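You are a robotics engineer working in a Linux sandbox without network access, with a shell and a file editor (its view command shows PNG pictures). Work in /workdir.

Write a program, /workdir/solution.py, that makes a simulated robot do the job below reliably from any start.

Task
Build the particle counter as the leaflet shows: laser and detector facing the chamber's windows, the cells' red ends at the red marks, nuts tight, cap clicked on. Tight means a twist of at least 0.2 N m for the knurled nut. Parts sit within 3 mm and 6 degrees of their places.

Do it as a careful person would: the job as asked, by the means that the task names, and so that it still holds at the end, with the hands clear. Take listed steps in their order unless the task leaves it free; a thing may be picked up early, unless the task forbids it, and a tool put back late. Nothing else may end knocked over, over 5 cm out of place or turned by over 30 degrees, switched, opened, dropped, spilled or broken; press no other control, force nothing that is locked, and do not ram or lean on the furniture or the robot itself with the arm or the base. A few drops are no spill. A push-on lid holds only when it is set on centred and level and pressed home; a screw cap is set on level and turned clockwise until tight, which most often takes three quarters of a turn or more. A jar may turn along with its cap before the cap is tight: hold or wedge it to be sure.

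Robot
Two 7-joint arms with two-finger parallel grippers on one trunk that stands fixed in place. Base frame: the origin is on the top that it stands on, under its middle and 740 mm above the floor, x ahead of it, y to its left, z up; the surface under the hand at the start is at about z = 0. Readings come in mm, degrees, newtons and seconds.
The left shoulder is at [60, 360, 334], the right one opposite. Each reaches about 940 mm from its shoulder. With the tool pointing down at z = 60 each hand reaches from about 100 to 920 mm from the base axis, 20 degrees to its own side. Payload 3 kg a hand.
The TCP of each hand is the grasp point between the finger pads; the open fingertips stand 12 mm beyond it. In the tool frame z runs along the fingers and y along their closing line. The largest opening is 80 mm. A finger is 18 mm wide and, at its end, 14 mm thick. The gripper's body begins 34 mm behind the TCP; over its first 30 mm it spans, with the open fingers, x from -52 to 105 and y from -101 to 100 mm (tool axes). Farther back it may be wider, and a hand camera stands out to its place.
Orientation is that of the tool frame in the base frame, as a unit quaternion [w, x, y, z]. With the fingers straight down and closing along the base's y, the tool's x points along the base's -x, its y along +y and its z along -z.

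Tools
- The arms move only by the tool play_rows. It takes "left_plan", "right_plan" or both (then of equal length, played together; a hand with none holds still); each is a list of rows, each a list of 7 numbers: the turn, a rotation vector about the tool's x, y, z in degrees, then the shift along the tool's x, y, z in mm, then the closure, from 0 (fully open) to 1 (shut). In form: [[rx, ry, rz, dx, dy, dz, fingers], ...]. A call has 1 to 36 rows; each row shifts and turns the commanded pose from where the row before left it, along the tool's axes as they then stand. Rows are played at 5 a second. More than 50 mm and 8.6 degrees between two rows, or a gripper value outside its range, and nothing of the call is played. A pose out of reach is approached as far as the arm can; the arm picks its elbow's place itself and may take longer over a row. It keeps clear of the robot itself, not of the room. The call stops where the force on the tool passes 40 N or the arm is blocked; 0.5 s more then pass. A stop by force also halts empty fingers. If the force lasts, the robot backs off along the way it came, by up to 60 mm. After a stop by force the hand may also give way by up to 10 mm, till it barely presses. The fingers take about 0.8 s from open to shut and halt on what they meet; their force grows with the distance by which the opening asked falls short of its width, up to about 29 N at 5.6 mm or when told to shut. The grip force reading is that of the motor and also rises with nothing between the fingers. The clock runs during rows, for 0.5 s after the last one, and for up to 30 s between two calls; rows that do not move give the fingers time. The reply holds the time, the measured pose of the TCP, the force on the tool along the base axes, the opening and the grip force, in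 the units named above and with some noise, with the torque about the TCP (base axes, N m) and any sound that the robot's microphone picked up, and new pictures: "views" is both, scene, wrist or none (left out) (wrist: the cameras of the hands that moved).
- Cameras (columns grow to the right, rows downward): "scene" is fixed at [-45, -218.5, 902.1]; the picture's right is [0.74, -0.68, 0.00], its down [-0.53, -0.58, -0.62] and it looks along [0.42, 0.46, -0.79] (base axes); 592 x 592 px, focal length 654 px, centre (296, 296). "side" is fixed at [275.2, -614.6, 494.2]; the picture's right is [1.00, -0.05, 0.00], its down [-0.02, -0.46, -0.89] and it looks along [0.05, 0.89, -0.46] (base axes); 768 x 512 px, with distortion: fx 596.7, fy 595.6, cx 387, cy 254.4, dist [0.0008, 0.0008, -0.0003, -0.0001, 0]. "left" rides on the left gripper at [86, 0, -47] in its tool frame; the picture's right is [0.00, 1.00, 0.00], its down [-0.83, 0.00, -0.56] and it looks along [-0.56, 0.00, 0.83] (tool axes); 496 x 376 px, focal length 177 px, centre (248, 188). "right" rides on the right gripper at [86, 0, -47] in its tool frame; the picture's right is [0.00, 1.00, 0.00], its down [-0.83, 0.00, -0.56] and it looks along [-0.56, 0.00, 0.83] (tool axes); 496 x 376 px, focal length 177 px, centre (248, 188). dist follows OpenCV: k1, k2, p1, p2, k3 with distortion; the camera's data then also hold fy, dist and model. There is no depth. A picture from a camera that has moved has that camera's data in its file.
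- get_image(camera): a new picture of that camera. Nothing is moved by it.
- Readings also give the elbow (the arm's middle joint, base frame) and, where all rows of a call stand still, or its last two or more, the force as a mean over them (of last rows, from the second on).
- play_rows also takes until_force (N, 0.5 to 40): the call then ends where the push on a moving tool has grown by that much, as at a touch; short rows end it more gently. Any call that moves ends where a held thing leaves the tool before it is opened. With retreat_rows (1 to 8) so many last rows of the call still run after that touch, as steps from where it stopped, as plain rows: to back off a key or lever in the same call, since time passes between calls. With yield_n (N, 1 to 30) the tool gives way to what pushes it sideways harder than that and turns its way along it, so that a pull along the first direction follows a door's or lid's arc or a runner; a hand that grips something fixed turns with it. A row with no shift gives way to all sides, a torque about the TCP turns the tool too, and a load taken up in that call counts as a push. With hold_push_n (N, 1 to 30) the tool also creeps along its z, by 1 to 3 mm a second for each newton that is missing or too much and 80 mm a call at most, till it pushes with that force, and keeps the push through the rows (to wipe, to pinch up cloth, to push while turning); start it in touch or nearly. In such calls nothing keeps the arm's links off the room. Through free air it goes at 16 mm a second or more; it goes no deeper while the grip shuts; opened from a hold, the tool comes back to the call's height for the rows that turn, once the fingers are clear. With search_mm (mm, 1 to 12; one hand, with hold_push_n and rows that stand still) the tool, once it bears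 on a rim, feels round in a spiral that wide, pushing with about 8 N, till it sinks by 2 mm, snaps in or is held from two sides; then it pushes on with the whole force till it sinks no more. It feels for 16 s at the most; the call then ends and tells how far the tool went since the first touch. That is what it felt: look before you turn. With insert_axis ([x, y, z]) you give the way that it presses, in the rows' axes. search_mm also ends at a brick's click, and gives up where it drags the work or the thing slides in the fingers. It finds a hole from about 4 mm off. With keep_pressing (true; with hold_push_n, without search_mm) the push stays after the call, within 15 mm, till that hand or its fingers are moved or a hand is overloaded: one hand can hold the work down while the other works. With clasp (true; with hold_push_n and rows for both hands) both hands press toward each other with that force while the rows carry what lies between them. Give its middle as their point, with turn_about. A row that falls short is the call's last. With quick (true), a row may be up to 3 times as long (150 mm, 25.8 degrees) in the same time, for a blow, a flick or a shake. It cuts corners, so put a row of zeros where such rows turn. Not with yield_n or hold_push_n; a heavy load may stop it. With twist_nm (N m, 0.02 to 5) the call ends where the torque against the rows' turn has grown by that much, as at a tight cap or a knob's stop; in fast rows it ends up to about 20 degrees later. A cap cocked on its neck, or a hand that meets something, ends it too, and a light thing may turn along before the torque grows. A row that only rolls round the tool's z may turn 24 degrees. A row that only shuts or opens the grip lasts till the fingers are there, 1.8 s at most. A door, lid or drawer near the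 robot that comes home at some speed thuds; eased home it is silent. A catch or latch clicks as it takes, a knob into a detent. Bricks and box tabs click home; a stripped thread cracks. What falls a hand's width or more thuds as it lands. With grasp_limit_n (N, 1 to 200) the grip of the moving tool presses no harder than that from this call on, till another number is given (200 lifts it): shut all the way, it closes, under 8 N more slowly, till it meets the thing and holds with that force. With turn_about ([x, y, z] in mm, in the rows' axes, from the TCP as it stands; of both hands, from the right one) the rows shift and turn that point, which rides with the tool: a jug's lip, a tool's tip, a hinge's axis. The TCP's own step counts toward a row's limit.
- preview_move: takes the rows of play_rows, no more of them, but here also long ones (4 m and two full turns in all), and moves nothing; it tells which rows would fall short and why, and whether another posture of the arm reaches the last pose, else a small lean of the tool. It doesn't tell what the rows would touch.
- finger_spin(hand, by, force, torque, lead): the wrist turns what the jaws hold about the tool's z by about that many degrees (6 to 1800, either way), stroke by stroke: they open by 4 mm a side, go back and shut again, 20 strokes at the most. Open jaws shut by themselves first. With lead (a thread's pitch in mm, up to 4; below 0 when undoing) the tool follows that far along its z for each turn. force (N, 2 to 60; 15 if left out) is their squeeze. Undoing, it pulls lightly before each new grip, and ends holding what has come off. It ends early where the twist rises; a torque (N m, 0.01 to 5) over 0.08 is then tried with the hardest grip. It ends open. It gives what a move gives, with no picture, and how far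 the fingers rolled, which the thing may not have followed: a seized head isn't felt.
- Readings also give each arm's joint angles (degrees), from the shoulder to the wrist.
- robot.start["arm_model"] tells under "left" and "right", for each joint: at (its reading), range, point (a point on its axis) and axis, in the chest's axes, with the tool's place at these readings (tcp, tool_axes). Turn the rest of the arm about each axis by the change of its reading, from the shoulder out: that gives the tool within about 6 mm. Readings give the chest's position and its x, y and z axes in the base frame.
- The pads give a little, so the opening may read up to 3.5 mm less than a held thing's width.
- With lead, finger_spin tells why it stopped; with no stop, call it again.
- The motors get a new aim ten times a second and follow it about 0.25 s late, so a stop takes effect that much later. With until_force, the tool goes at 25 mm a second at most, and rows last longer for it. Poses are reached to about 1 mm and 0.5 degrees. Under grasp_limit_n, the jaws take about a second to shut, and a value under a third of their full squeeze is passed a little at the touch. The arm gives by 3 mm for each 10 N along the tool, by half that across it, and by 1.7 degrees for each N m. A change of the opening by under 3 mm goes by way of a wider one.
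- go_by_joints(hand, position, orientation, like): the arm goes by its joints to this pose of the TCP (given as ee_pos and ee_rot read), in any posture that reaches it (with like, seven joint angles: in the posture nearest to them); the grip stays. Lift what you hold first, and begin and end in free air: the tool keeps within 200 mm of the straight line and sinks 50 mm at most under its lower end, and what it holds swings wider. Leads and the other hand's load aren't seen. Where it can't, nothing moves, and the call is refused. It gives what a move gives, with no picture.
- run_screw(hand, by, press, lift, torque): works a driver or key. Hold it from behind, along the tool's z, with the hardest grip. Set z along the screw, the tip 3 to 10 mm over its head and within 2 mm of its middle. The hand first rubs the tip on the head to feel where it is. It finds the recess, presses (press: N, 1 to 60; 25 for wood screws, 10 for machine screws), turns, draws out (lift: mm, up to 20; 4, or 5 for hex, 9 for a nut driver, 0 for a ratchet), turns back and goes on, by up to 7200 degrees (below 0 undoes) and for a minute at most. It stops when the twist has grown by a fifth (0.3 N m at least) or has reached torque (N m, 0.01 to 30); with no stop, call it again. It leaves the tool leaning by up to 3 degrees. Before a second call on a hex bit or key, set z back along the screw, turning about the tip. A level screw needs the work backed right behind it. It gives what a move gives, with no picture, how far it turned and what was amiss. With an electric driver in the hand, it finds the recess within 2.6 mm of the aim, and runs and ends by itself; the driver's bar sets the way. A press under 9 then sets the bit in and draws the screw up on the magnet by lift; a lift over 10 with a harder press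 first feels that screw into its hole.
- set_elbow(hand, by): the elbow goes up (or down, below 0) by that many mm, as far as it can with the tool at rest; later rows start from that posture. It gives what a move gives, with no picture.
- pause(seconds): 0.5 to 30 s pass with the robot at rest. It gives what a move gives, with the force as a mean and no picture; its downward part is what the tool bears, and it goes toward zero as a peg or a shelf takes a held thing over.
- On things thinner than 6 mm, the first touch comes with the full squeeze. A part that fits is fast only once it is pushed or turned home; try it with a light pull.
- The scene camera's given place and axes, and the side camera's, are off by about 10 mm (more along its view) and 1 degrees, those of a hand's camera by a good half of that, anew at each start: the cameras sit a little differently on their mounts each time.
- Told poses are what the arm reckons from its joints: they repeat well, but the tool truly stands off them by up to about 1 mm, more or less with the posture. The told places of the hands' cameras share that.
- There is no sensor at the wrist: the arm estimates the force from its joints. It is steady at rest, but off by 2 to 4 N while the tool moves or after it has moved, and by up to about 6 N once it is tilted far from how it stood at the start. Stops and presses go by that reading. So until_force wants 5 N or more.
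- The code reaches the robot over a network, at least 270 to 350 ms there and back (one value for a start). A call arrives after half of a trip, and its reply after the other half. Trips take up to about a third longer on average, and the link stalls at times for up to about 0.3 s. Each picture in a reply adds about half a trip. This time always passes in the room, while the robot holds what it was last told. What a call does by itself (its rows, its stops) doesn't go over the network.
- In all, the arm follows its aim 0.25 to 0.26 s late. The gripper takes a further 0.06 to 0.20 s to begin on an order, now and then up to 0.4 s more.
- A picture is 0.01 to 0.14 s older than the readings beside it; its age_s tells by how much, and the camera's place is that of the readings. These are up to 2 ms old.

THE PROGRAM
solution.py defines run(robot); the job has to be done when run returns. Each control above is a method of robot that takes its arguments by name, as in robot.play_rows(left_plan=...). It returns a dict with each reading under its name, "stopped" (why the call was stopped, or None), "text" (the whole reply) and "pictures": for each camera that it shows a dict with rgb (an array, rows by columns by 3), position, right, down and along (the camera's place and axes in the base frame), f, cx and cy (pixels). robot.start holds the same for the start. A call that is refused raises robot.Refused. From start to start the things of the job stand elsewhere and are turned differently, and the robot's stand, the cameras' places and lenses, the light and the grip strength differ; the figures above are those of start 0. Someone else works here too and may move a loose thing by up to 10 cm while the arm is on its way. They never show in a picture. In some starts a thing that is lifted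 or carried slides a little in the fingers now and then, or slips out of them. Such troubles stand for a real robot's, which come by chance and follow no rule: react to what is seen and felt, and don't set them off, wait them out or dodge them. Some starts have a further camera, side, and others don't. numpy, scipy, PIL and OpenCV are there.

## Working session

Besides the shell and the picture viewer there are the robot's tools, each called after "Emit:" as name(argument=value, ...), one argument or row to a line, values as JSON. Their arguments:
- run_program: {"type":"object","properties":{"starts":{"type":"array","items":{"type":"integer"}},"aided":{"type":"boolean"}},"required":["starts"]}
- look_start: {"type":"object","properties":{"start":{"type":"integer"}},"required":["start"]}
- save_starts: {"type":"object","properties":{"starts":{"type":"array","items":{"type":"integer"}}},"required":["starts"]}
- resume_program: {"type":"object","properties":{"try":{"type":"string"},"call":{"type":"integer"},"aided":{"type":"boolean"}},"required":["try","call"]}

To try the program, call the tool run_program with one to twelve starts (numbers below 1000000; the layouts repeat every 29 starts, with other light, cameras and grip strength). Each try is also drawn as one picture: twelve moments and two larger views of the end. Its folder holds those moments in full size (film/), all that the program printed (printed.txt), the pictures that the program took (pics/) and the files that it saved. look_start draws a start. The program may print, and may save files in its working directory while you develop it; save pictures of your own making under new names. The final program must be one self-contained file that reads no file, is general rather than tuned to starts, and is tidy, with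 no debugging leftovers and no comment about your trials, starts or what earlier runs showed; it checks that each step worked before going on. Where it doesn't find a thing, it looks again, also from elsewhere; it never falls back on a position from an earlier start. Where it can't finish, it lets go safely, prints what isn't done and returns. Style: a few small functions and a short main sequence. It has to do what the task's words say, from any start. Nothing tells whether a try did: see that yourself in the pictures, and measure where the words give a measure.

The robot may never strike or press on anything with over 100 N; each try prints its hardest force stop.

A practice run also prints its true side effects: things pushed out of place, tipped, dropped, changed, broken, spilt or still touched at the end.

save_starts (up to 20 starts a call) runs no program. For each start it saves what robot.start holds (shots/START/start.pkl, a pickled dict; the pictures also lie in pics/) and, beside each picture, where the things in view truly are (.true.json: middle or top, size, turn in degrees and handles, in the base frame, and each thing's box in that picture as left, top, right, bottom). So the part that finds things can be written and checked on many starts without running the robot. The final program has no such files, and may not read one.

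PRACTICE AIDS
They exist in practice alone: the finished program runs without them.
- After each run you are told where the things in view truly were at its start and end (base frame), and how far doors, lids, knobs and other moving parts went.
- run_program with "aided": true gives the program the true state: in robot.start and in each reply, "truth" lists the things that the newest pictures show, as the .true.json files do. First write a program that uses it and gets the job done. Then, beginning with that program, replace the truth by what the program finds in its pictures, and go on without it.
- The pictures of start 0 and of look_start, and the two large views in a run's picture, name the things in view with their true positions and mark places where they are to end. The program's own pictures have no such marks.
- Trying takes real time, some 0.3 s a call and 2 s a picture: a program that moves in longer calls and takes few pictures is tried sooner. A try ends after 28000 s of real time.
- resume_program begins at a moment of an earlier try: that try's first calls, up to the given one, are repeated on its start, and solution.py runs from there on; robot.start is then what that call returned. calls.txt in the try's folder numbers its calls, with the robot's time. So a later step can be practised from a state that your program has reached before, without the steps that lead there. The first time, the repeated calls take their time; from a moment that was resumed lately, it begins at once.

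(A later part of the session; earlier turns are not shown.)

```bash
cd /workdir && cat src/g0_survey.py src/h_do.py
```

```text
# ---------------------------------------------------------------- the bench

SEARCH_ORDER = ["board", "chamber", "pump", "nut 1", "nut 2", "rack", "laser", "sleeve", "stand", "tray", "cell 1", "cell 2",
                "capsule", "spacer 1", "spacer 2", "cap", "jet"]


def kind_of(name):
    return name.rstrip(" 12")


def shape_of(name):
    return {"rack": FULL_RACK, "stand": STAND, "tray": TRAY, **SHAPES}[kind_of(name)]


def square(point, reach):
    return [(value - reach, value + reach) for value in point[:2]]


class Bench:
    """The two arms, and where everything stands."""

    def __init__(self, robot):
        self.arms = [Arm(robot, side) for side in ("left", "right")]
        self.plate = Thing(PLATE, shift(370, 2000))
        self.things = {"post": Thing(POST, np.eye(4)),
                       **{arm.side: Thing(ARM_FOOT, shift(*arm.shoulder[:2])) for arm in self.arms}}

    def others(self, *names):
        return [thing for name, thing in self.things.items() if name not in names]

    def room(self, arm, *without):
        """The arm's room while the other one is parked."""
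        return Room(arm, self.arms[arm is self.arms[0]].links(PARKED)[1][0], self.others(*without), self.plate)

    def park(self, arm):
        if np.abs(arm.joints - PARKED).max() > 10:
            self.room(arm).travel(PARKED, arm.links(PARKED)[0][0], hand_boxes(arm.opening))

    def look(self, arm, options):
        """A list with the picture from the best of the (cost, pose) options; empty if none can be reached."""
        with contextlib.suppress(Trouble):
            self.park(self.arms[arm is self.arms[0]])
            if self.room(arm).reach(options, hand_boxes(arm.opening)):
                return [arm.picture()]
        return []

    def area(self):
        return (20, 640), (self.plate.pose[Y, 3] - 525, self.plate.pose[Y, 3] + 540)

    def overview(self):
        """Finds the base plate and the leaflet from high up."""
        views = []
        for arm, y in zip(self.arms, (200, -200)):
            views += self.look(arm, [(0, shift(400, y, 330) @ turn(Y, 15) @ DOWN)])
        self.plate.pose, score = find_plate(views)
        if score < 0.5:
            raise Trouble("the base plate was not found")
        self.things.update(plate=self.plate, neighbour=Thing(NEXT_KIT, self.plate.pose))
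        self.things["leaflet"] = find_leaflet(views, self.plate, self.others())
        return views

    def calibrate(self, arm):
        """Looks at the base plate from all round, to learn the camera's mount and the arm's offset."""
        views, side = [], np.sign(arm.shoulder[Y])
        for y, z, yaw, lean in [(100, 170, 0, 0), (-100, 170, 0, 0), (0, 95, -80, 0), (0, 95, 0, 0), (0, 95, 80, 0),
                                (100, 130, -90, 40), (0, 95, -165, 0)]:
            views += self.look(arm, [((swing / 20) ** 2 + (nearer / 25) ** 2, self.plate.pose @ shift(-20, side * (y + nearer), z)
                                      @ turn(Z, side * yaw + swing) @ turn(Y, lean) @ DOWN)
                                     for swing in range(-40, 41, 20) for nearer in range(0, 200, 25)])
        arm.align(views)
        pose = calibrate(arm, views, self.plate.pose)
        if not any(other.offset.any() for other in self.arms):
            self.plate.pose = shift(*pose[:2, 3]) @ turn(Z, step_of(pose)[5])
        arm.shift_frame(self.plate.pose[:3, 3] - pose[:3, 3])
        return views

    def sweep(self, arm):
        """Pictures of the arm's half of the bench."""
        views, side = [], np.sign(arm.shoulder[Y])
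        for x, y, azimuth in [(470, 330, 0), (330, 400, -70), (170, 340, -150), (170, 110, -150), (170, 200, -70)]:
            point = (x, self.plate.pose[Y, 3] + side * y, 0)
            views += self.look(arm, viewpoints(arm, point, 270, side * azimuth, 75))
        return views

    def survey(self):
        views = self.overview()
        for arm in self.arms[::-1]:
            views += self.calibrate(arm) + self.sweep(arm)
        self.find_all(views)
        for name in SEARCH_ORDER:
            thing = self.things[name]
            log(name, "surveyed", thing.score, thing.middle, thing.pose[Z, Z])
            if name in SEATS and (thing.score < 0.4 or thing.pose[Z, Z] < 0.99):
                self.locate(name)

    def find_all(self, views):
        self.things["leaflet"] = find_leaflet(views[:2], self.plate, self.others("leaflet"))
        self.things["neighbour"].pose = self.plate.pose
        for name in SEARCH_ORDER:
            shape = shape_of(name)
            for view in views:
                view.expect(self.others())
            thing = search(views, shape, self.others(), self.area(), name in ("jet", "capsule"))[0]
            self.things[name] = thing
            if name == "rack":
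                thing.shape = RACK
                self.things.update({lens: Thing(SHAPES[lens], thing.pose @ place) for lens, place in RACK_PLACES.items()})

    def views_of(self, point, distance):
        """Pictures of a place from three sides."""
        views = []
        for arm in sorted(self.arms, key=lambda arm: norm(arm.shoulder - point) - 150 * (np.abs(arm.joints - PARKED).max() > 10)):
            for azimuth in (0, 100, -100) if len(views) < 2 else ():
                views += self.look(arm, viewpoints(arm, point, distance, azimuth, 56))
        return views

    def search(self, name, views, area):
        for view in views:
            view.expect(self.others(name))
        return search(views, self.things[name].shape, self.others(name), area) if views else []

    def leads(self, name):
        """Where a part may be: at its last place, near that, or anywhere."""
        point = self.things[name].middle
        yield point
        yield from [thing.middle for thing in self.search(name, self.views_of(point, 280), square(point, 160))[:2]]
        views = self.views_of(self.plate.middle, 250) + self.sweep(self.arms[0]) + self.sweep(self.arms[1])
        yield from [thing.middle for thing in self.search(name, views, self.area())[:4]]

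    def locate(self, name):
        """Finds a part anew, however it lies, and measures it from close by."""
        thing, found = self.things[name], []
        for point in self.leads(name):
            views = self.views_of(point, 170)
            tries = self.search(name, views, square(point, 45))[:1]
            if views and not found:
                tries.append(polish(views, thing, self.others(name)))
            found += tries
            for view in views: log(name, "located", [100 * t.score for t in tries], best_of(tries).middle, best_of(tries).pose[Z, :3], view=view, thing=best_of(tries))
            if found and best_of(found).score > 0.28:
                break
        if not found or best_of(found).score < 0.15:
            raise Trouble("the %s was not found" % name)
        self.things[name] = best_of(found)

    def seat(self, name):
        return self.plate.pose @ shift(*SEATS[name])

    def free_spots(self, name):
        """Places on the table with room all round, the handiest first."""
        x, y = np.meshgrid(np.arange(230, 560, 20), np.arange(*self.area()[1], 20))
        places = np.c_[x.ravel(), y.ravel()]
        taken = np.vstack([apply(thing.pose, thing.shape.points) for thing in self.others(name)])
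        room = cKDTree(taken[taken[:, Z] < 150, :2]).query(places)[0] - self.things[name].shape.radius
        cost = (norm(places - self.things[name].middle[:2]) + norm(places - self.plate.middle[:2])) / 8 - np.minimum(room, 70)
        found = []
        for place in places[room > 25][np.argsort(cost[room > 25])]:
            if len(found) < 4 and all(norm(place - other) > 100 for other in found):
                found.append(place)
        return [shift(*place) for place in found]


# ---------------------------------------------------------------- handling

STILL = np.zeros(6)


def confirm(bench, name, view):
    """Measures a part anew where it is thought to be."""
    thing, others = bench.things[name], bench.others(name)
    view.expect(others)
    found = polish([view], thing, others)
    log(name, "seen", found.score, step_of(inv(thing.pose) @ thing.shape.nearest(found.pose, thing.pose)), view=view, thing=found)
    if found.score < min(0.25, 0.5 * thing.score):
        raise Lost(name)
    thing.pose = thing.shape.nearest(found.pose, thing.pose)


def as_seen(bench, view, pose):
    """A pose on the base plate, shifted as the plate is in this picture."""
    plate = Thing(PLATE, bench.plate.pose)
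    fit([view], plate, bench.others("plate"), (1, 1, 1, 0.1, 0.1, 0.2), (2.5, 1.5))
    return shift(*(plate.pose @ inv(bench.plate.pose) @ pose - pose)[:2, 3]) @ pose


def hover(bench, arm, stop, boxes, *without):
    """Brings the tool over the stop."""
    pose = shift(z=LIFT) @ stop.pose
    bench.park(bench.arms[arm is bench.arms[0]])
    try:
        if max(gap(arm.pose, pose)) > 12 or not arm.slide(pose):
            bench.room(arm, *without).travel(stop.joints, pose, boxes)
    except NoWay:
        arm.barred.append(stop.pose)
        raise


class Hold:
    """A part in a hand."""

    def __init__(self, bench, name, plan):
        self.bench, self.name, self.thing = bench, name, bench.things[name]
        self.arm, self.width, self.pose = plan.arm, plan.grip.width, inv(plan.grip.pose)
        self.clicked = False

    def check(self):
        """Follows the part while the fingers show that it is between them."""
        self.thing.pose = self.arm.pose @ self.pose
        self.clicked |= "snap" in self.arm.reply["text"]
        if not -4 < self.arm.opening - self.width < 2.5:
            log(self.name, "not in the hand", self.arm.opening - self.width)
            raise Lost(self.name)

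    def take(self, stop):
        """Grips the part and lifts it; tells whether it lay close enough to where the grip was planned for."""
        arm, before = self.arm, self.thing.pose
        hover(self.bench, arm, stop, hand_boxes(arm.opening))
        confirm(self.bench, self.name, arm.picture(stop.opening))
        grasp = self.thing.pose @ inv(before) @ stop.pose
        if max(np.divide(gap(grasp, stop.pose), (3, 5))) > 1:
            return False
        arrived = arm.slide(grasp, 25, until_force=10)
        log(self.name, arm.side, "down", arm.reply["stopped"], step_of(inv(grasp) @ arm.pose), "slant", grasp[Z, Z])
        if not arrived:
            arm.barred.append(stop.pose)
            raise Lost(self.name)
        arm.open_to(0)
        self.pose = motion(step_of(inv(arm.pose) @ grasp) * (1, 0, 1, 0, 1, 0)) @ self.pose
        log(self.name, "shut", arm.opening - self.width, step_of(inv(grasp) @ arm.pose), arm.force)
        self.check()
        arm.slide(shift(z=LIFT) @ grasp, 60)
        log(self.name, "lifted", arm.reply["stopped"], arm.opening - self.width)
        self.check()
        return True

    def look(self):
        """Sees whether the part has slid in the fingers; gives the picture, or None if it has."""
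        view, others = self.arm.picture(), self.bench.others(self.name)
        self.check()
        view.expect(others)
        tool = view.pose @ inv(self.arm.mount)
        tries = [Thing(self.thing.shape, tool @ shift(*down * -tool[Z, :3]) @ turn(Y, tilt) @ self.pose)
                 for down, tilt in itertools.product((0, 4, 8), (0, -10, 10))]
        for thing in tries:
            fit([view], thing, others, (3, 0.2, 3, 0.2, 8, 0.2), (4, 2.5, 1.5), tool)
            thing.score = support([view], thing, others)
        found = max(tries, key=lambda thing: thing.score + 0.05 * (thing is tries[0]))
        middle = shift(*apply(self.pose, self.thing.shape.middle))
        slid = step_of(inv(middle) @ inv(tool) @ found.pose @ inv(self.pose) @ middle)
        still = support([view], Thing(self.thing.shape, tool @ self.pose), others)
        log(self.name, "in hand", still, tries[0].score, found.score, slid, view=view, thing=found)
        if found.score > still + 0.1 and (norm(slid[:3]) > 2.5 or norm(slid[3:]) > 5):
            self.pose = inv(tool) @ found.pose
            log(self.name, "SLID")
            return None
        return view

    def bring(self, goals):
        """Carries the part over the best of the goals; gives the stop, the goal and a picture."""
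        for _ in range(6):
            room = self.bench.room(self.arm, self.name)
            poses = all_variants(kind_of(self.name), goals) @ inv(self.pose)
            stop = best_stop(room, stops(room.around(goals[0]), poses, self.width, 12, 25), 25)
            if stop.joints is None:
                break
            body = apply(self.pose, self.thing.shape.corners)
            try:
                hover(self.bench, self.arm, stop, np.vstack([hand_boxes(self.width), [[body.min(0), body.max(0)]]]), self.name)
            except NoWay:
                continue
            finally:
                self.check()
            view = self.look()
            if view:
                return stop, stop.pose @ self.pose, view
        raise NoWay("the %s cannot be set down as it is held" % self.name)

    def lower(self, goal):
        """Lowers the part till it bears on something; gives how far it is then above the goal."""
        self.arm.slide(shift(z=32) @ goal @ inv(self.pose), 60)
        self.arm.slide(shift(z=-5) @ goal @ inv(self.pose), 15, until_force=8)
        self.check()
        log(self.name, "lowered", self.arm.reply["stopped"], (self.thing.pose - goal)[:3, 3], self.arm.force, heard(self.arm))
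        return self.thing.pose[Z, 3] - goal[Z, 3]

    def press(self, goal, force, **options):
        """Pushes the part down; gives how far it is then above the goal."""
        self.arm.play([STILL] * 10, hold_push_n=force, insert_axis=(-self.arm.pose[Z, :3]).tolist(), **options)
        self.arm.aim = self.arm.pose
        self.check()
        log(self.name, "pressed", self.arm.reply["stopped"], (self.thing.pose - goal)[:3, 3], self.arm.force, heard(self.arm))
        return self.thing.pose[Z, 3] - goal[Z, 3]

    def release(self, stop, goal):
        self.arm.open_to(stop.opening)
        self.arm.slide(shift(z=LIFT) @ self.arm.pose, 80)
        self.thing.pose = goal
        confirm(self.bench, self.name, self.arm.picture())

    def set_down(self, choices):
        """Puts the part on the table, at the first list of poses that the arm can get to."""
        for goals in choices:
            with contextlib.suppress(NoWay):
                stop, goal, _ = self.bring(goals)
                self.lower(goal)
                return self.release(stop, goal)
        raise Trouble("the %s cannot be set down" % self.name)

    def insert(self):
        """Puts the part into its seat; the cap has to click."""
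        for _ in range(3):
            stop, goal, view = self.bring([self.bench.seat(self.name)])
            aim = as_seen(self.bench, view, goal)
            log(self.name, "seat", (aim - goal)[:3, 3], "slant", stop.pose[Z, Z])
            home = self.lower(aim) < 2 or self.press(aim, 12, search_mm=5) < 3
            if self.name == "cap":
                home = self.clicked or self.press(aim, 22) < 3 and self.clicked
            if home:
                return self.release(stop, goal)
            self.arm.slide(shift(z=LIFT) @ stop.pose, 40)
        raise NoWay("the %s does not go into its seat" % self.name)


def plan_for(bench, name, start, goals):
    return best_plan([bench.room(arm, name) for arm in bench.arms], kind_of(name), start, goals)


def take(bench, name, goals):
    """Picks the part with a grip that suits one of the goals; None if there is no such grip."""
    for _ in range(10):
        plan = plan_for(bench, name, bench.things[name].pose, goals)
        if plan is None:
            log(name, "no plan")
            return None
        log(name, "plan", plan.arm.side, plan.grip.cost, plan.start.cost, plan.end.cost)
        hold = Hold(bench, name, plan)
        with contextlib.suppress(NoWay):
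            if hold.take(plan.start):
                return hold
    return None


def parking(bench, name):
    """Lists of poses on free spots: upright ones first, then those from which the part can be stood up."""
    ways, spots = rests(bench.things[name].shape, True), bench.free_spots(name)
    upright = ways[:, Z, Z] > 0.9
    yield from (spot @ ways[upright] for spot in spots)
    for spot in spots[:2]:
        poses = [pose for pose in spot @ ways[~upright] if plan_for(bench, name, pose, spot @ ways[upright])]
        yield from [np.array(poses)] if poses else []


def move_aside(bench, name):
    """Sets a part on a free spot, upright if possible; tells whether it could be gripped for that."""
    for goals in parking(bench, name):
        hold = take(bench, name, goals)
        if hold:
            hold.set_down(itertools.chain([goals], parking(bench, name)))
            return True
    return False


def let_go(bench):
    """Sets down whatever a hand holds, and takes the hands out of the low room."""
    for arm in bench.arms:
        if arm.closure == 1 and arm.opening > 5:
            arm.slide(shift(z=15 - arm.pose[Z, 3]) @ arm.pose, 25, until_force=8)
        if arm.closure == 1:
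            arm.open_to(arm.opening + 6)
        if arm.pose[Z, 3] < 90:
            arm.slide(shift(z=90 - arm.pose[Z, 3]) @ arm.pose, 60)


def persist(bench, step, name):
    """Repeats a step till it tells that it is done, and finds the parts that get lost on the way."""
    for arm in bench.arms:
        arm.barred.clear()
    for _ in range(8):
        try:
            if step(bench, name):
                return
        except Trouble as trouble:
            log(name, "TROUBLE", type(trouble).__name__, trouble)
            let_go(bench)
            bench.locate(trouble.args[0] if isinstance(trouble, Lost) else name)
    raise Trouble("the %s does not get to its place" % name)


def clear_away(bench, name):
    """Takes a part off the base plate, if it stands there."""
    return level_at([bench.plate], *bench.things[name].middle[:2]) == 0 or not move_aside(bench, name)


def is_seated(bench, name):
    thing, seat = bench.things[name], bench.seat(name)
    return norm(thing.middle - apply(seat, thing.shape.middle)) < 2.5 and thing.shape.angle_between(thing.pose, seat) < 5


def make_room(bench, name):
    """Moves the part to a free spot, or else a loose part that stands close to it or to its seat."""
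    places = np.array([bench.things[name].middle, bench.seat(name)[:3, 3]])
    apart = {other: norm(places - bench.things[other].middle).min() for other in list(SEATS)[list(SEATS).index(name):]}
    if not any(move_aside(bench, other) for other in sorted(apart, key=apart.get) if apart[other] < 110):
        raise Trouble("the %s cannot be gripped" % name)


def install(bench, name):
    """Brings a part to its seat, by way of a free spot if need be; tells whether it is seen there."""
    if is_seated(bench, name):
        return True
    hold = take(bench, name, [bench.seat(name)])
    if not hold:
        make_room(bench, name)
        return False
    try:
        hold.insert()
    except NoWay:
        hold.set_down(parking(bench, name))
        return False
    if not is_seated(bench, name):
        raise Lost(name)
    return True
```

```bash
cd /workdir && cat src/d_arm.py src/e_plan.py
```

```text
# ---------------------------------------------------------------- arms

UPPER_ARM, FOREARM, WRIST = np.array([82.5, 0, 316]), np.array([-82.5, 0, 384]), np.array([-88.0, 0, 207])
PARKED = np.array([0, -30, 0, 90, 0, 120, 0.0])
SPHERES = [[(-3, 0, 52, 78), (-78, 0, 46, 81), (3, 0, 134, 75)],
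           [(-6, -22, -99, 71), (-8, 78, 3, 66), (-8, -73, 7, 66)],
           [(0, 0, 120, 75), (0, 0, 220, 72), (82, 55, 316, 68), (82, -55, 316, 68)],
           [(0, 0, -300, 70), (0, 10, -220, 72), (0, 60, -150, 60), (0, 70, -75, 58), (4, 78, 6, 62), (-3, -5, 2, 74)],
           [(0, 0, -240, 56), (0, 0, -165, 60),
            (-3, 0, -79, 59), (0, 70, -61, 53), (0, -70, -62, 52), (93, 0, -73, 25), (0, 0, -7, 39)]]
NEAR_END, MOVING, LINKS, FAR_END = slice(0, 7), slice(6, 23), slice(8, 18), slice(14, 23)


def hand_boxes(opening, closing_to=80):
    """Boxes (low and high corner, tool frame) around the fingers on their way, the body and the camera."""
    inner, outer = min(opening, closing_to) / 2, opening / 2
    fingers = [[(-9, inner, -7), (9, outer + 14.5, 12)], [(-10, inner + 3, -20), (10, outer + 22, -5)],
               [(-11, inner + 8, -34), (11, outer + 27, -18)]]
    fingers += [[(a[0], -b[1], a[2]), (b[0], -a[1], b[2])] for a, b in fingers]
    body = [[(-21, -102, -60), (21, 102, -32)], [(-32, -102, -150), (32, 102, -60)], [(-53, -17, -92), (0, 17, -37)],
            [(68, -16, -84), (101, 16, -42)], [(101, -16, -84), (113, 16, -52)], [(0, -8, -100), (80, 8, -62)]]
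    return np.array(fingers + body, float)


def box_distance(boxes, points):
    """Least distance of the points (in columns) from each box; below zero inside."""
    low, high = np.float32(boxes).transpose(1, 2, 0)[..., None]
    return np.maximum(low - points[:, None], points[:, None] - high).max(0).min(1, initial=99)


def sphere_gaps(these, those):
    """Least room between two sets of spheres, for rows of them."""
    apart = norm(these[..., :, None, :3] - those[..., None, :, :3]) - these[..., :, None, 3] - those[..., None, :, 3]
    return apart.min((-1, -2))


def within(points, low, high):
    """Those of the points (in columns) that lie between two corners."""
    return points.compress(((points > np.float32(low)[:, None]) & (points < np.float32(high)[:, None])).all(0), 1)


def corners(boxes):
    return np.where(np.array(list(itertools.product((0, 1), repeat=3))), boxes[:, None, 0], boxes[:, None, 1]).reshape(-1, 3)


class Arm:
    """Kinematics, state and basic moves of one arm."""

    def __init__(self, robot, side):
        self.robot, self.side = robot, side
        model = robot.start["arm_model"][side]
        self.shoulder = np.add(robot.start["chest position"], model["point"][0])
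        self.limits = np.array(model["range"], float)
        self.signs = np.where(np.arange(7) % 2, 1, np.sign(model["axis"][0][2]))
        self.closure, self.offset, self.barred = 0.0, np.zeros(3), []
        self.read(robot.start)
        self.aim = self.pose
        self.told_mount = inv(self.pose) @ camera_pose(robot.start["pictures"][side])
        self.correction, self.told_offset = np.eye(4), np.zeros(3)

    @property
    def mount(self):
        return self.told_mount @ self.correction

    def read(self, reply):
        w, x, y, z = reply[self.side + "_ee_rot"]
        self.pose = shift(*self.offset + reply[self.side + "_ee_pos"])
        self.pose[:3, :3] = Rotation.from_quat([x, y, z, w]).as_matrix()
        self.joints = np.array(reply[self.side + "_joint angles"], float)
        self.opening = reply[self.side + "_grip_width"]
        self.force = np.array(reply[self.side + "_wrist_force"])
        self.reply = reply
        return reply

    def links(self, joints):
        """Tool poses, and spheres (x, y, z, radius) along the arm from its foot to its fingers, for rows of joint angles."""
        q = np.atleast_2d(joints) * self.signs
        head = shift(*self.shoulder) @ turn(Z, q[:, 0])
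        upper = head @ turn(Y, q[:, 1]) @ turn(Z, q[:, 2])
        fore = upper @ shift(*UPPER_ARM) @ turn(Y, q[:, 3]) @ shift(*FOREARM) @ turn(Z, q[:, 4])
        tool = fore @ turn(Y, q[:, 5]) @ shift(*WRIST) @ turn(Z, q[:, 6])
        foot = np.broadcast_to(shift(*self.shoulder[:2]), head.shape)
        spheres = [np.c_[link[:, :3] @ (x, y * self.signs[0], z, 1), np.full(len(q), radius)]
                   for link, part in zip((foot, head, upper, fore, tool), SPHERES) for x, y, z, radius in part]
        return tool, np.stack(spheres, 1)

    def postures(self, pose):
        """All joint angles that give the pose, in steps of the last joint."""
        q7 = np.arange(*np.sort(self.limits[6] * self.signs[6]), 2)
        hand = (pose @ turn(Z, -q7))[:, :3, :3]
        wrist = pose[:3, 3] - self.shoulder - hand @ WRIST
        seen = np.einsum("nji,nj->ni", hand, wrist)
        a, b = norm(UPPER_ARM), norm(FOREARM)
        found = []
        with np.errstate(invalid="ignore"):
            q4 = np.degrees(np.arccos((norm(wrist) ** 2 - a * a - b * b) / (2 * a * b))
                            + np.arccos(UPPER_ARM @ FOREARM / (a * b)))
            bent = turn(Y, -q4)[:, :3, :3] @ UPPER_ARM + FOREARM
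            for way in (1, -1):
                q6 = np.degrees(way * np.arccos(bent[:, Z] / np.hypot(seen[:, X], seen[:, Z]))
                                - np.arctan2(seen[:, X], seen[:, Z]))
                across = np.einsum("nij,nj->ni", turn(Y, q6)[:, :3, :3], seen)
                q5 = np.degrees(np.arctan2(0, bent[:, X]) - np.arctan2(across[:, Y], across[:, X]))
                upper = hand @ (turn(Y, -q6) @ turn(Z, -q5) @ turn(Y, -q4))[:, :3, :3]
                for lean in (1, -1):
                    q123 = np.degrees([np.arctan2(lean * upper[:, Y, Z], lean * upper[:, X, Z]),
                                       lean * np.arccos(upper[:, Z, Z]),
                                       np.arctan2(lean * upper[:, Z, Y], -lean * upper[:, Z, X])])
                    found.append(np.stack([*q123, q4, q5, q6, q7], 1))
        low, high = self.limits.T
        joints = (np.vstack(found) * self.signs - low) % 360 + low
        return joints[((joints > low + 2) & (joints < high - 2)).all(1)]

    def strain(self, joints):
        """How awkward postures are: twisted, near a joint's end or stretched."""
        room = np.minimum(joints - self.limits[:, 0], self.limits[:, 1] - joints)
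        return ((joints[:, 2] / 70) ** 2 + (joints[:, 4] / 70) ** 2 + (joints[:, 0] / 130) ** 2
                + (np.maximum(1 - room / (20, 15, 20, 10, 20, 15, 30), 0) ** 2).sum(1) * 4
                + np.maximum(1 - (joints[:, 3] - 27) / 30, 0) ** 2 * 6
                + np.maximum(-joints[:, 1] / 20 - 2, 0) ** 2 + np.maximum(joints[:, 3] / 5 - 32, 0) ** 2)

    def play(self, rows, **options):
        """Plays rows; the aim follows them unless the arm stopped or fell short."""
        plan = [[*map(float, step[3:]), *map(float, step[:3]), self.closure] for step in rows]
        reply = self.read(self.robot.play_rows(**{self.side + "_plan": plan}, **options))
        for step in rows:
            self.aim = self.aim @ motion(step)
        if reply["stopped"] or max(gap(self.aim, self.pose)) > 6:
            self.aim = self.pose
        return reply

    def slide(self, goal, speed=150, **options):
        """Moves the tool in a straight line; tells whether it got there."""
        way = step_of(inv(self.aim) @ goal)
        count = int(min(max(norm(way[:3]) * 5 / speed, norm(way[3:]) / 6) + 1, 36))
        stations = [self.aim @ motion(way * k / count) for k in range(count + 1)]
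        reply = self.play([step_of(inv(a) @ b) for a, b in zip(stations, stations[1:])], **options)
        return not reply["stopped"] and max(gap(goal, self.pose)) < 3

    def swing(self, joints, pose):
        x, y, z, w = Rotation.from_matrix(pose[:3, :3]).as_quat().tolist()
        reply = self.read(self.robot.go_by_joints(hand=self.side, position=(pose[:3, 3] - self.offset).tolist(),
                                                  orientation=[w, x, y, z], like=joints.tolist()))
        self.aim = pose if not reply["stopped"] and max(gap(pose, self.pose)) < 3 else self.pose
        if reply["stopped"]:
            raise Trouble("the %s arm was stopped on its way" % self.side)

    def open_to(self, opening):
        self.closure = float(np.clip(1 - opening / 80, 0, 1))
        return self.play([np.zeros(6)])

    def align(self, views):
        """Makes the told places of the camera agree with those of the tool."""
        matrix = np.vstack([np.c_[view.told[:3, :3], np.eye(3)] for view in views])
        apart = np.concatenate([(view.tool - view.told @ inv(self.told_mount))[:3, 3] for view in views])
        self.told_offset = np.linalg.lstsq(matrix, apart, rcond=0.02)[0][3:]
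        self.told_mount = motion(np.mean([step_of(inv(view.tool) @ shift(*self.told_offset) @ view.told)
                                          for view in views], 0))

    def shift_frame(self, offset):
        """Lets this arm's positions agree with the common frame."""
        self.offset, self.told_offset = self.offset + offset, self.told_offset + offset
        self.pose, self.aim = shift(*offset) @ self.pose, shift(*offset) @ self.aim

    def picture(self, opening=None):
        self.closure = self.closure if opening is None else float(1 - opening / 80)
        return View(self, self.play([np.zeros(6)], views="wrist")["pictures"][self.side])

    def corrected(self, goal):
        """The aim that brings the tool to the goal, if it misses as it does now."""
        return goal @ inv(self.pose) @ self.aim


def camera_pose(picture):
    pose = shift(*picture["position"])
    pose[:3, :3] = Rotation.from_matrix(np.transpose([picture[k] for k in ("right", "down", "along")])).as_matrix()
    return pose
# ---------------------------------------------------------------- room to move

LIFT = 55


def rough(pose):
    return tuple((pose[:3] * (10, 10, 10, 0.06)).round().flat)


class Room:
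    """The free room of one arm among the things, the walls and the other arm."""

    def __init__(self, arm, other, things, plate):
        self.arm, self.other, self.known = arm, other, {}
        points = np.vstack([apply(thing.pose, thing.shape.points) for thing in things])
        self.points, self.tree = np.array(points.T, np.float32, order="C"), cKDTree(points[points[:, Z] > 20])
        self.walls = plate.pose[:2, 3] + (BENCH_BACK, BENCH_END)
        self.slabs = [thing.shape.planes[0] @ inv(thing.pose) for thing in things if thing.shape in (PLATE, LEAFLET)]

    def around(self, pose):
        """The same room, for a hand that stays near that place."""
        room = copy.copy(self)
        room.points = within(self.points, pose[:3, 3] - (220, 220, pose[Z, 3] - 0.5), pose[:3, 3] + 220)
        return room

    def hand_gap(self, pose, boxes, below=0.0):
        return self.hand_gaps(pose, boxes, below).min()

    def hand_gaps(self, pose, boxes, below=0.0):
        """Room round each box of the hand; what lies lower than its lowest point by more than below doesn't count."""
        reach = apply(pose, corners(boxes))
        near = within(self.points, reach.min(0) - (20, 20, below), reach.max(0) + 20)
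        near = np.float32(pose[:3, :3].T) @ (near - np.float32(pose[:3, 3:]))
        near = within(near, boxes[:, 0].min(0) - 20, boxes[:, 1].max(0) + 20)
        gaps = np.minimum(box_distance(boxes, near), 20) - 2 * (boxes[:, 1, Z] < -25)
        sunk = reach[:, Z].min() < 0 or any((slab[:, :3] @ reach.T + slab[:, 3:]).max(0).min() < 0 for slab in self.slabs)
        return np.minimum(gaps, -1 if sunk else (self.walls - reach[:, :2]).min() - 3)

    def arm_gaps(self, joints):
        """Least room round the arm's links, for rows of joint angles."""
        spheres = self.arm.links(joints)[1]
        centres, radii = spheres[:, LINKS, :3], spheres[:, LINKS, 3]
        room = np.min([self.tree.query(centres, distance_upper_bound=110)[0], (self.walls - centres[..., :2]).min(-1),
                       centres[..., Z] - 30], 0) - radii
        return np.min([room.min(1), sphere_gaps(spheres[:, FAR_END], spheres[:, NEAR_END]) - 6,
                       sphere_gaps(spheres[:, MOVING], self.other) - 9], 0).clip(None, 50)

    def posture(self, pose, near=None, pull=200):
        """The cost and joint angles of the best clear posture for the pose."""
        joints = self.arm.postures(pose)
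        if not len(joints):
            return np.inf, None
        cost = self.arm.strain(joints) + (0 if near is None else (np.abs(joints - near).max(1) / pull) ** 2)
        joints, cost = joints[np.argsort(cost)[:80]], np.sort(cost)[:80]
        gaps = self.arm_gaps(joints)
        cost = np.where(gaps > 0, cost + (np.minimum(gaps - 25, 0) / 15) ** 2, np.inf)
        return cost.min(), joints[cost.argmin()] if np.isfinite(cost.min()) else None

    def working_posture(self, pose):
        """The cost and joint angles of a posture over the pose, from which the tool can go straight down to it."""
        key = rough(pose)
        if any(max(np.divide(gap(pose, other), (20, 18))) < 1 for other in self.arm.barred):
            return np.inf, None
            strain, joints = self.posture(shift(z=LIFT) @ pose, self.arm.joints)
            if strain < 30:
                strain = max(strain, self.posture(pose, joints, 15)[0] - 0.5)
            if strain < 30 and self.hand_gap(shift(z=LIFT) @ pose, hand_boxes(40)) < 1:
                strain = np.inf
            self.known[key] = strain, joints

    def is_clear(self, start, goal, boxes):
        """Whether the arm can go straight from one posture to the other."""
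        line = np.linspace(start, goal, int(np.abs(goal - start).max() / 4) + 4)
        arm, poses = self.arm_gaps(line), self.arm.links(line)[0]
        lowest = (poses[:, Z, :3] @ corners(boxes).T).min(1) + poses[:, Z, 3]
        if arm.min() < min(arm[0] - 3, arm[-1] - 3, 15) or lowest.min() < min(lowest[0], lowest[-1], 75) - 8:
            return False
        ends = np.minimum([self.hand_gap(pose, boxes, 20) for pose in poses[[0, -1]]], 12) - 1.5
        away = [norm(poses[:, :3, 3] - pose[:3, 3]) / 10 + end for pose, end in zip(poses[[0, -1]], ends)]
        wanted = np.minimum(np.min(away, 0), 15)
        return all(self.hand_gap(pose, boxes, 20) > gap_ for pose, gap_ in zip(poses[1:-1], wanted[1:-1]))

    def exits(self, joints, boxes):
        """The posture, and those above and in front of it that can be reached straight from it."""
        pose, inward = self.arm.links(joints)[0][0], np.sign(self.arm.shoulder[Y])
        steps = [(0, 0, 50), (0, 0, 120), (0, 0, 220), (-80, 0, 120), (90, 0, 30), (150, 0, 130), (120, 120 * inward, 90)]
        moved = [self.posture(shift(*step) @ pose, joints, 25)[1] for step in steps
                 if self.hand_gap(shift(*step) @ pose, boxes, 20) > 3]
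        return [[]] + [[via] for via in moved if via is not None and self.is_clear(joints, via, boxes)]

    def routes(self, start, goal, boxes):
        """Clear lists of postures from the start to the goal, the shortest first."""
        if self.is_clear(start, goal, boxes):
            yield [goal]
        high = [np.r_[joints[0], PARKED[1:6], joints[6]] for joints in (start, goal)]
        ends = list(itertools.product(self.exits(start, boxes), self.exits(goal, boxes)))
        for middle in [], [(high[0] + high[1]) / 2], high, [PARKED]:
            if any(min(self.arm_gaps(via)[0], self.hand_gap(self.arm.links(via)[0][0], boxes, 20)) < 10 for via in middle):
                continue
            ways = [([start, *a][-1:] + middle + [*b, goal][:1], a + middle + b + [goal]) for a, b in ends]
            ways.sort(key=lambda way: np.sum(np.abs(np.diff([start, *way[1]], axis=0))[:, :6].max(1) + 10))
            clear = (way for across, way in ways
                     if len(way) > 1 and all(self.is_clear(*leg, boxes) for leg in zip(across, across[1:])))
            yield from itertools.islice(clear, 2)

    def travel(self, joints, pose, boxes):
        """Brings the arm into the posture, which gives the pose, by a clear way."""
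        for _ in range(2):
            start = self.arm.joints
            for way in self.routes(start, joints, boxes):
                if all(self.leg(via, pose if via is joints else None) for via in way):
                    return
                if start is not self.arm.joints:
                    break
        raise NoWay("the %s arm finds no way" % self.arm.side)

    def leg(self, joints, pose=None, splits=2):
        """One straight way of the joints; the robot takes a wide curve only in pieces."""
        try:
            self.arm.swing(joints, self.arm.links(joints)[0][0] if pose is None else pose)
            return True
        except self.arm.robot.Refused:
            if not splits or np.abs(joints - self.arm.joints).max() < 20:
                return False
            return self.leg((self.arm.joints + joints) / 2, None, splits - 1) and self.leg(joints, pose, splits - 1)

    def reach(self, options, boxes):
        """Goes to the best of several (cost, pose) that it can reach; tells whether it did."""
        ranked = []
        for cost, pose in sorted(options, key=lambda option: option[0]):
            if len(ranked) > 2 and cost > sorted(entry[0] for entry in ranked)[2]:
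                break
            strain, joints = self.posture(pose, self.arm.joints)
            if strain < 7 and self.hand_gap(pose, boxes, 20) > 10:
                ranked.append((cost + strain, joints, pose))
        for _, joints, pose in sorted(ranked, key=lambda entry: entry[0])[:3]:
            with contextlib.suppress(NoWay):
                self.travel(joints, pose, boxes)
                return True
        return False


def viewpoints(arm, point, distance, azimuth, dip):
    """(cost, tool pose) for looking at the point, about from that direction."""
    return [((swing / 30) ** 2 + (tilt / 12) ** 2 + (farther / 50) ** 2,
             shift(*point) @ turn(Z, azimuth + swing) @ turn(Y, dip + tilt) @ shift(-distance - farther)
             @ turn(Y, 90) @ turn(Z, 90) @ inv(arm.mount))
            for swing in range(-75, 76, 15) for tilt in (-24, -12, 0, 12) for farther in (0, 50, 100)]
```

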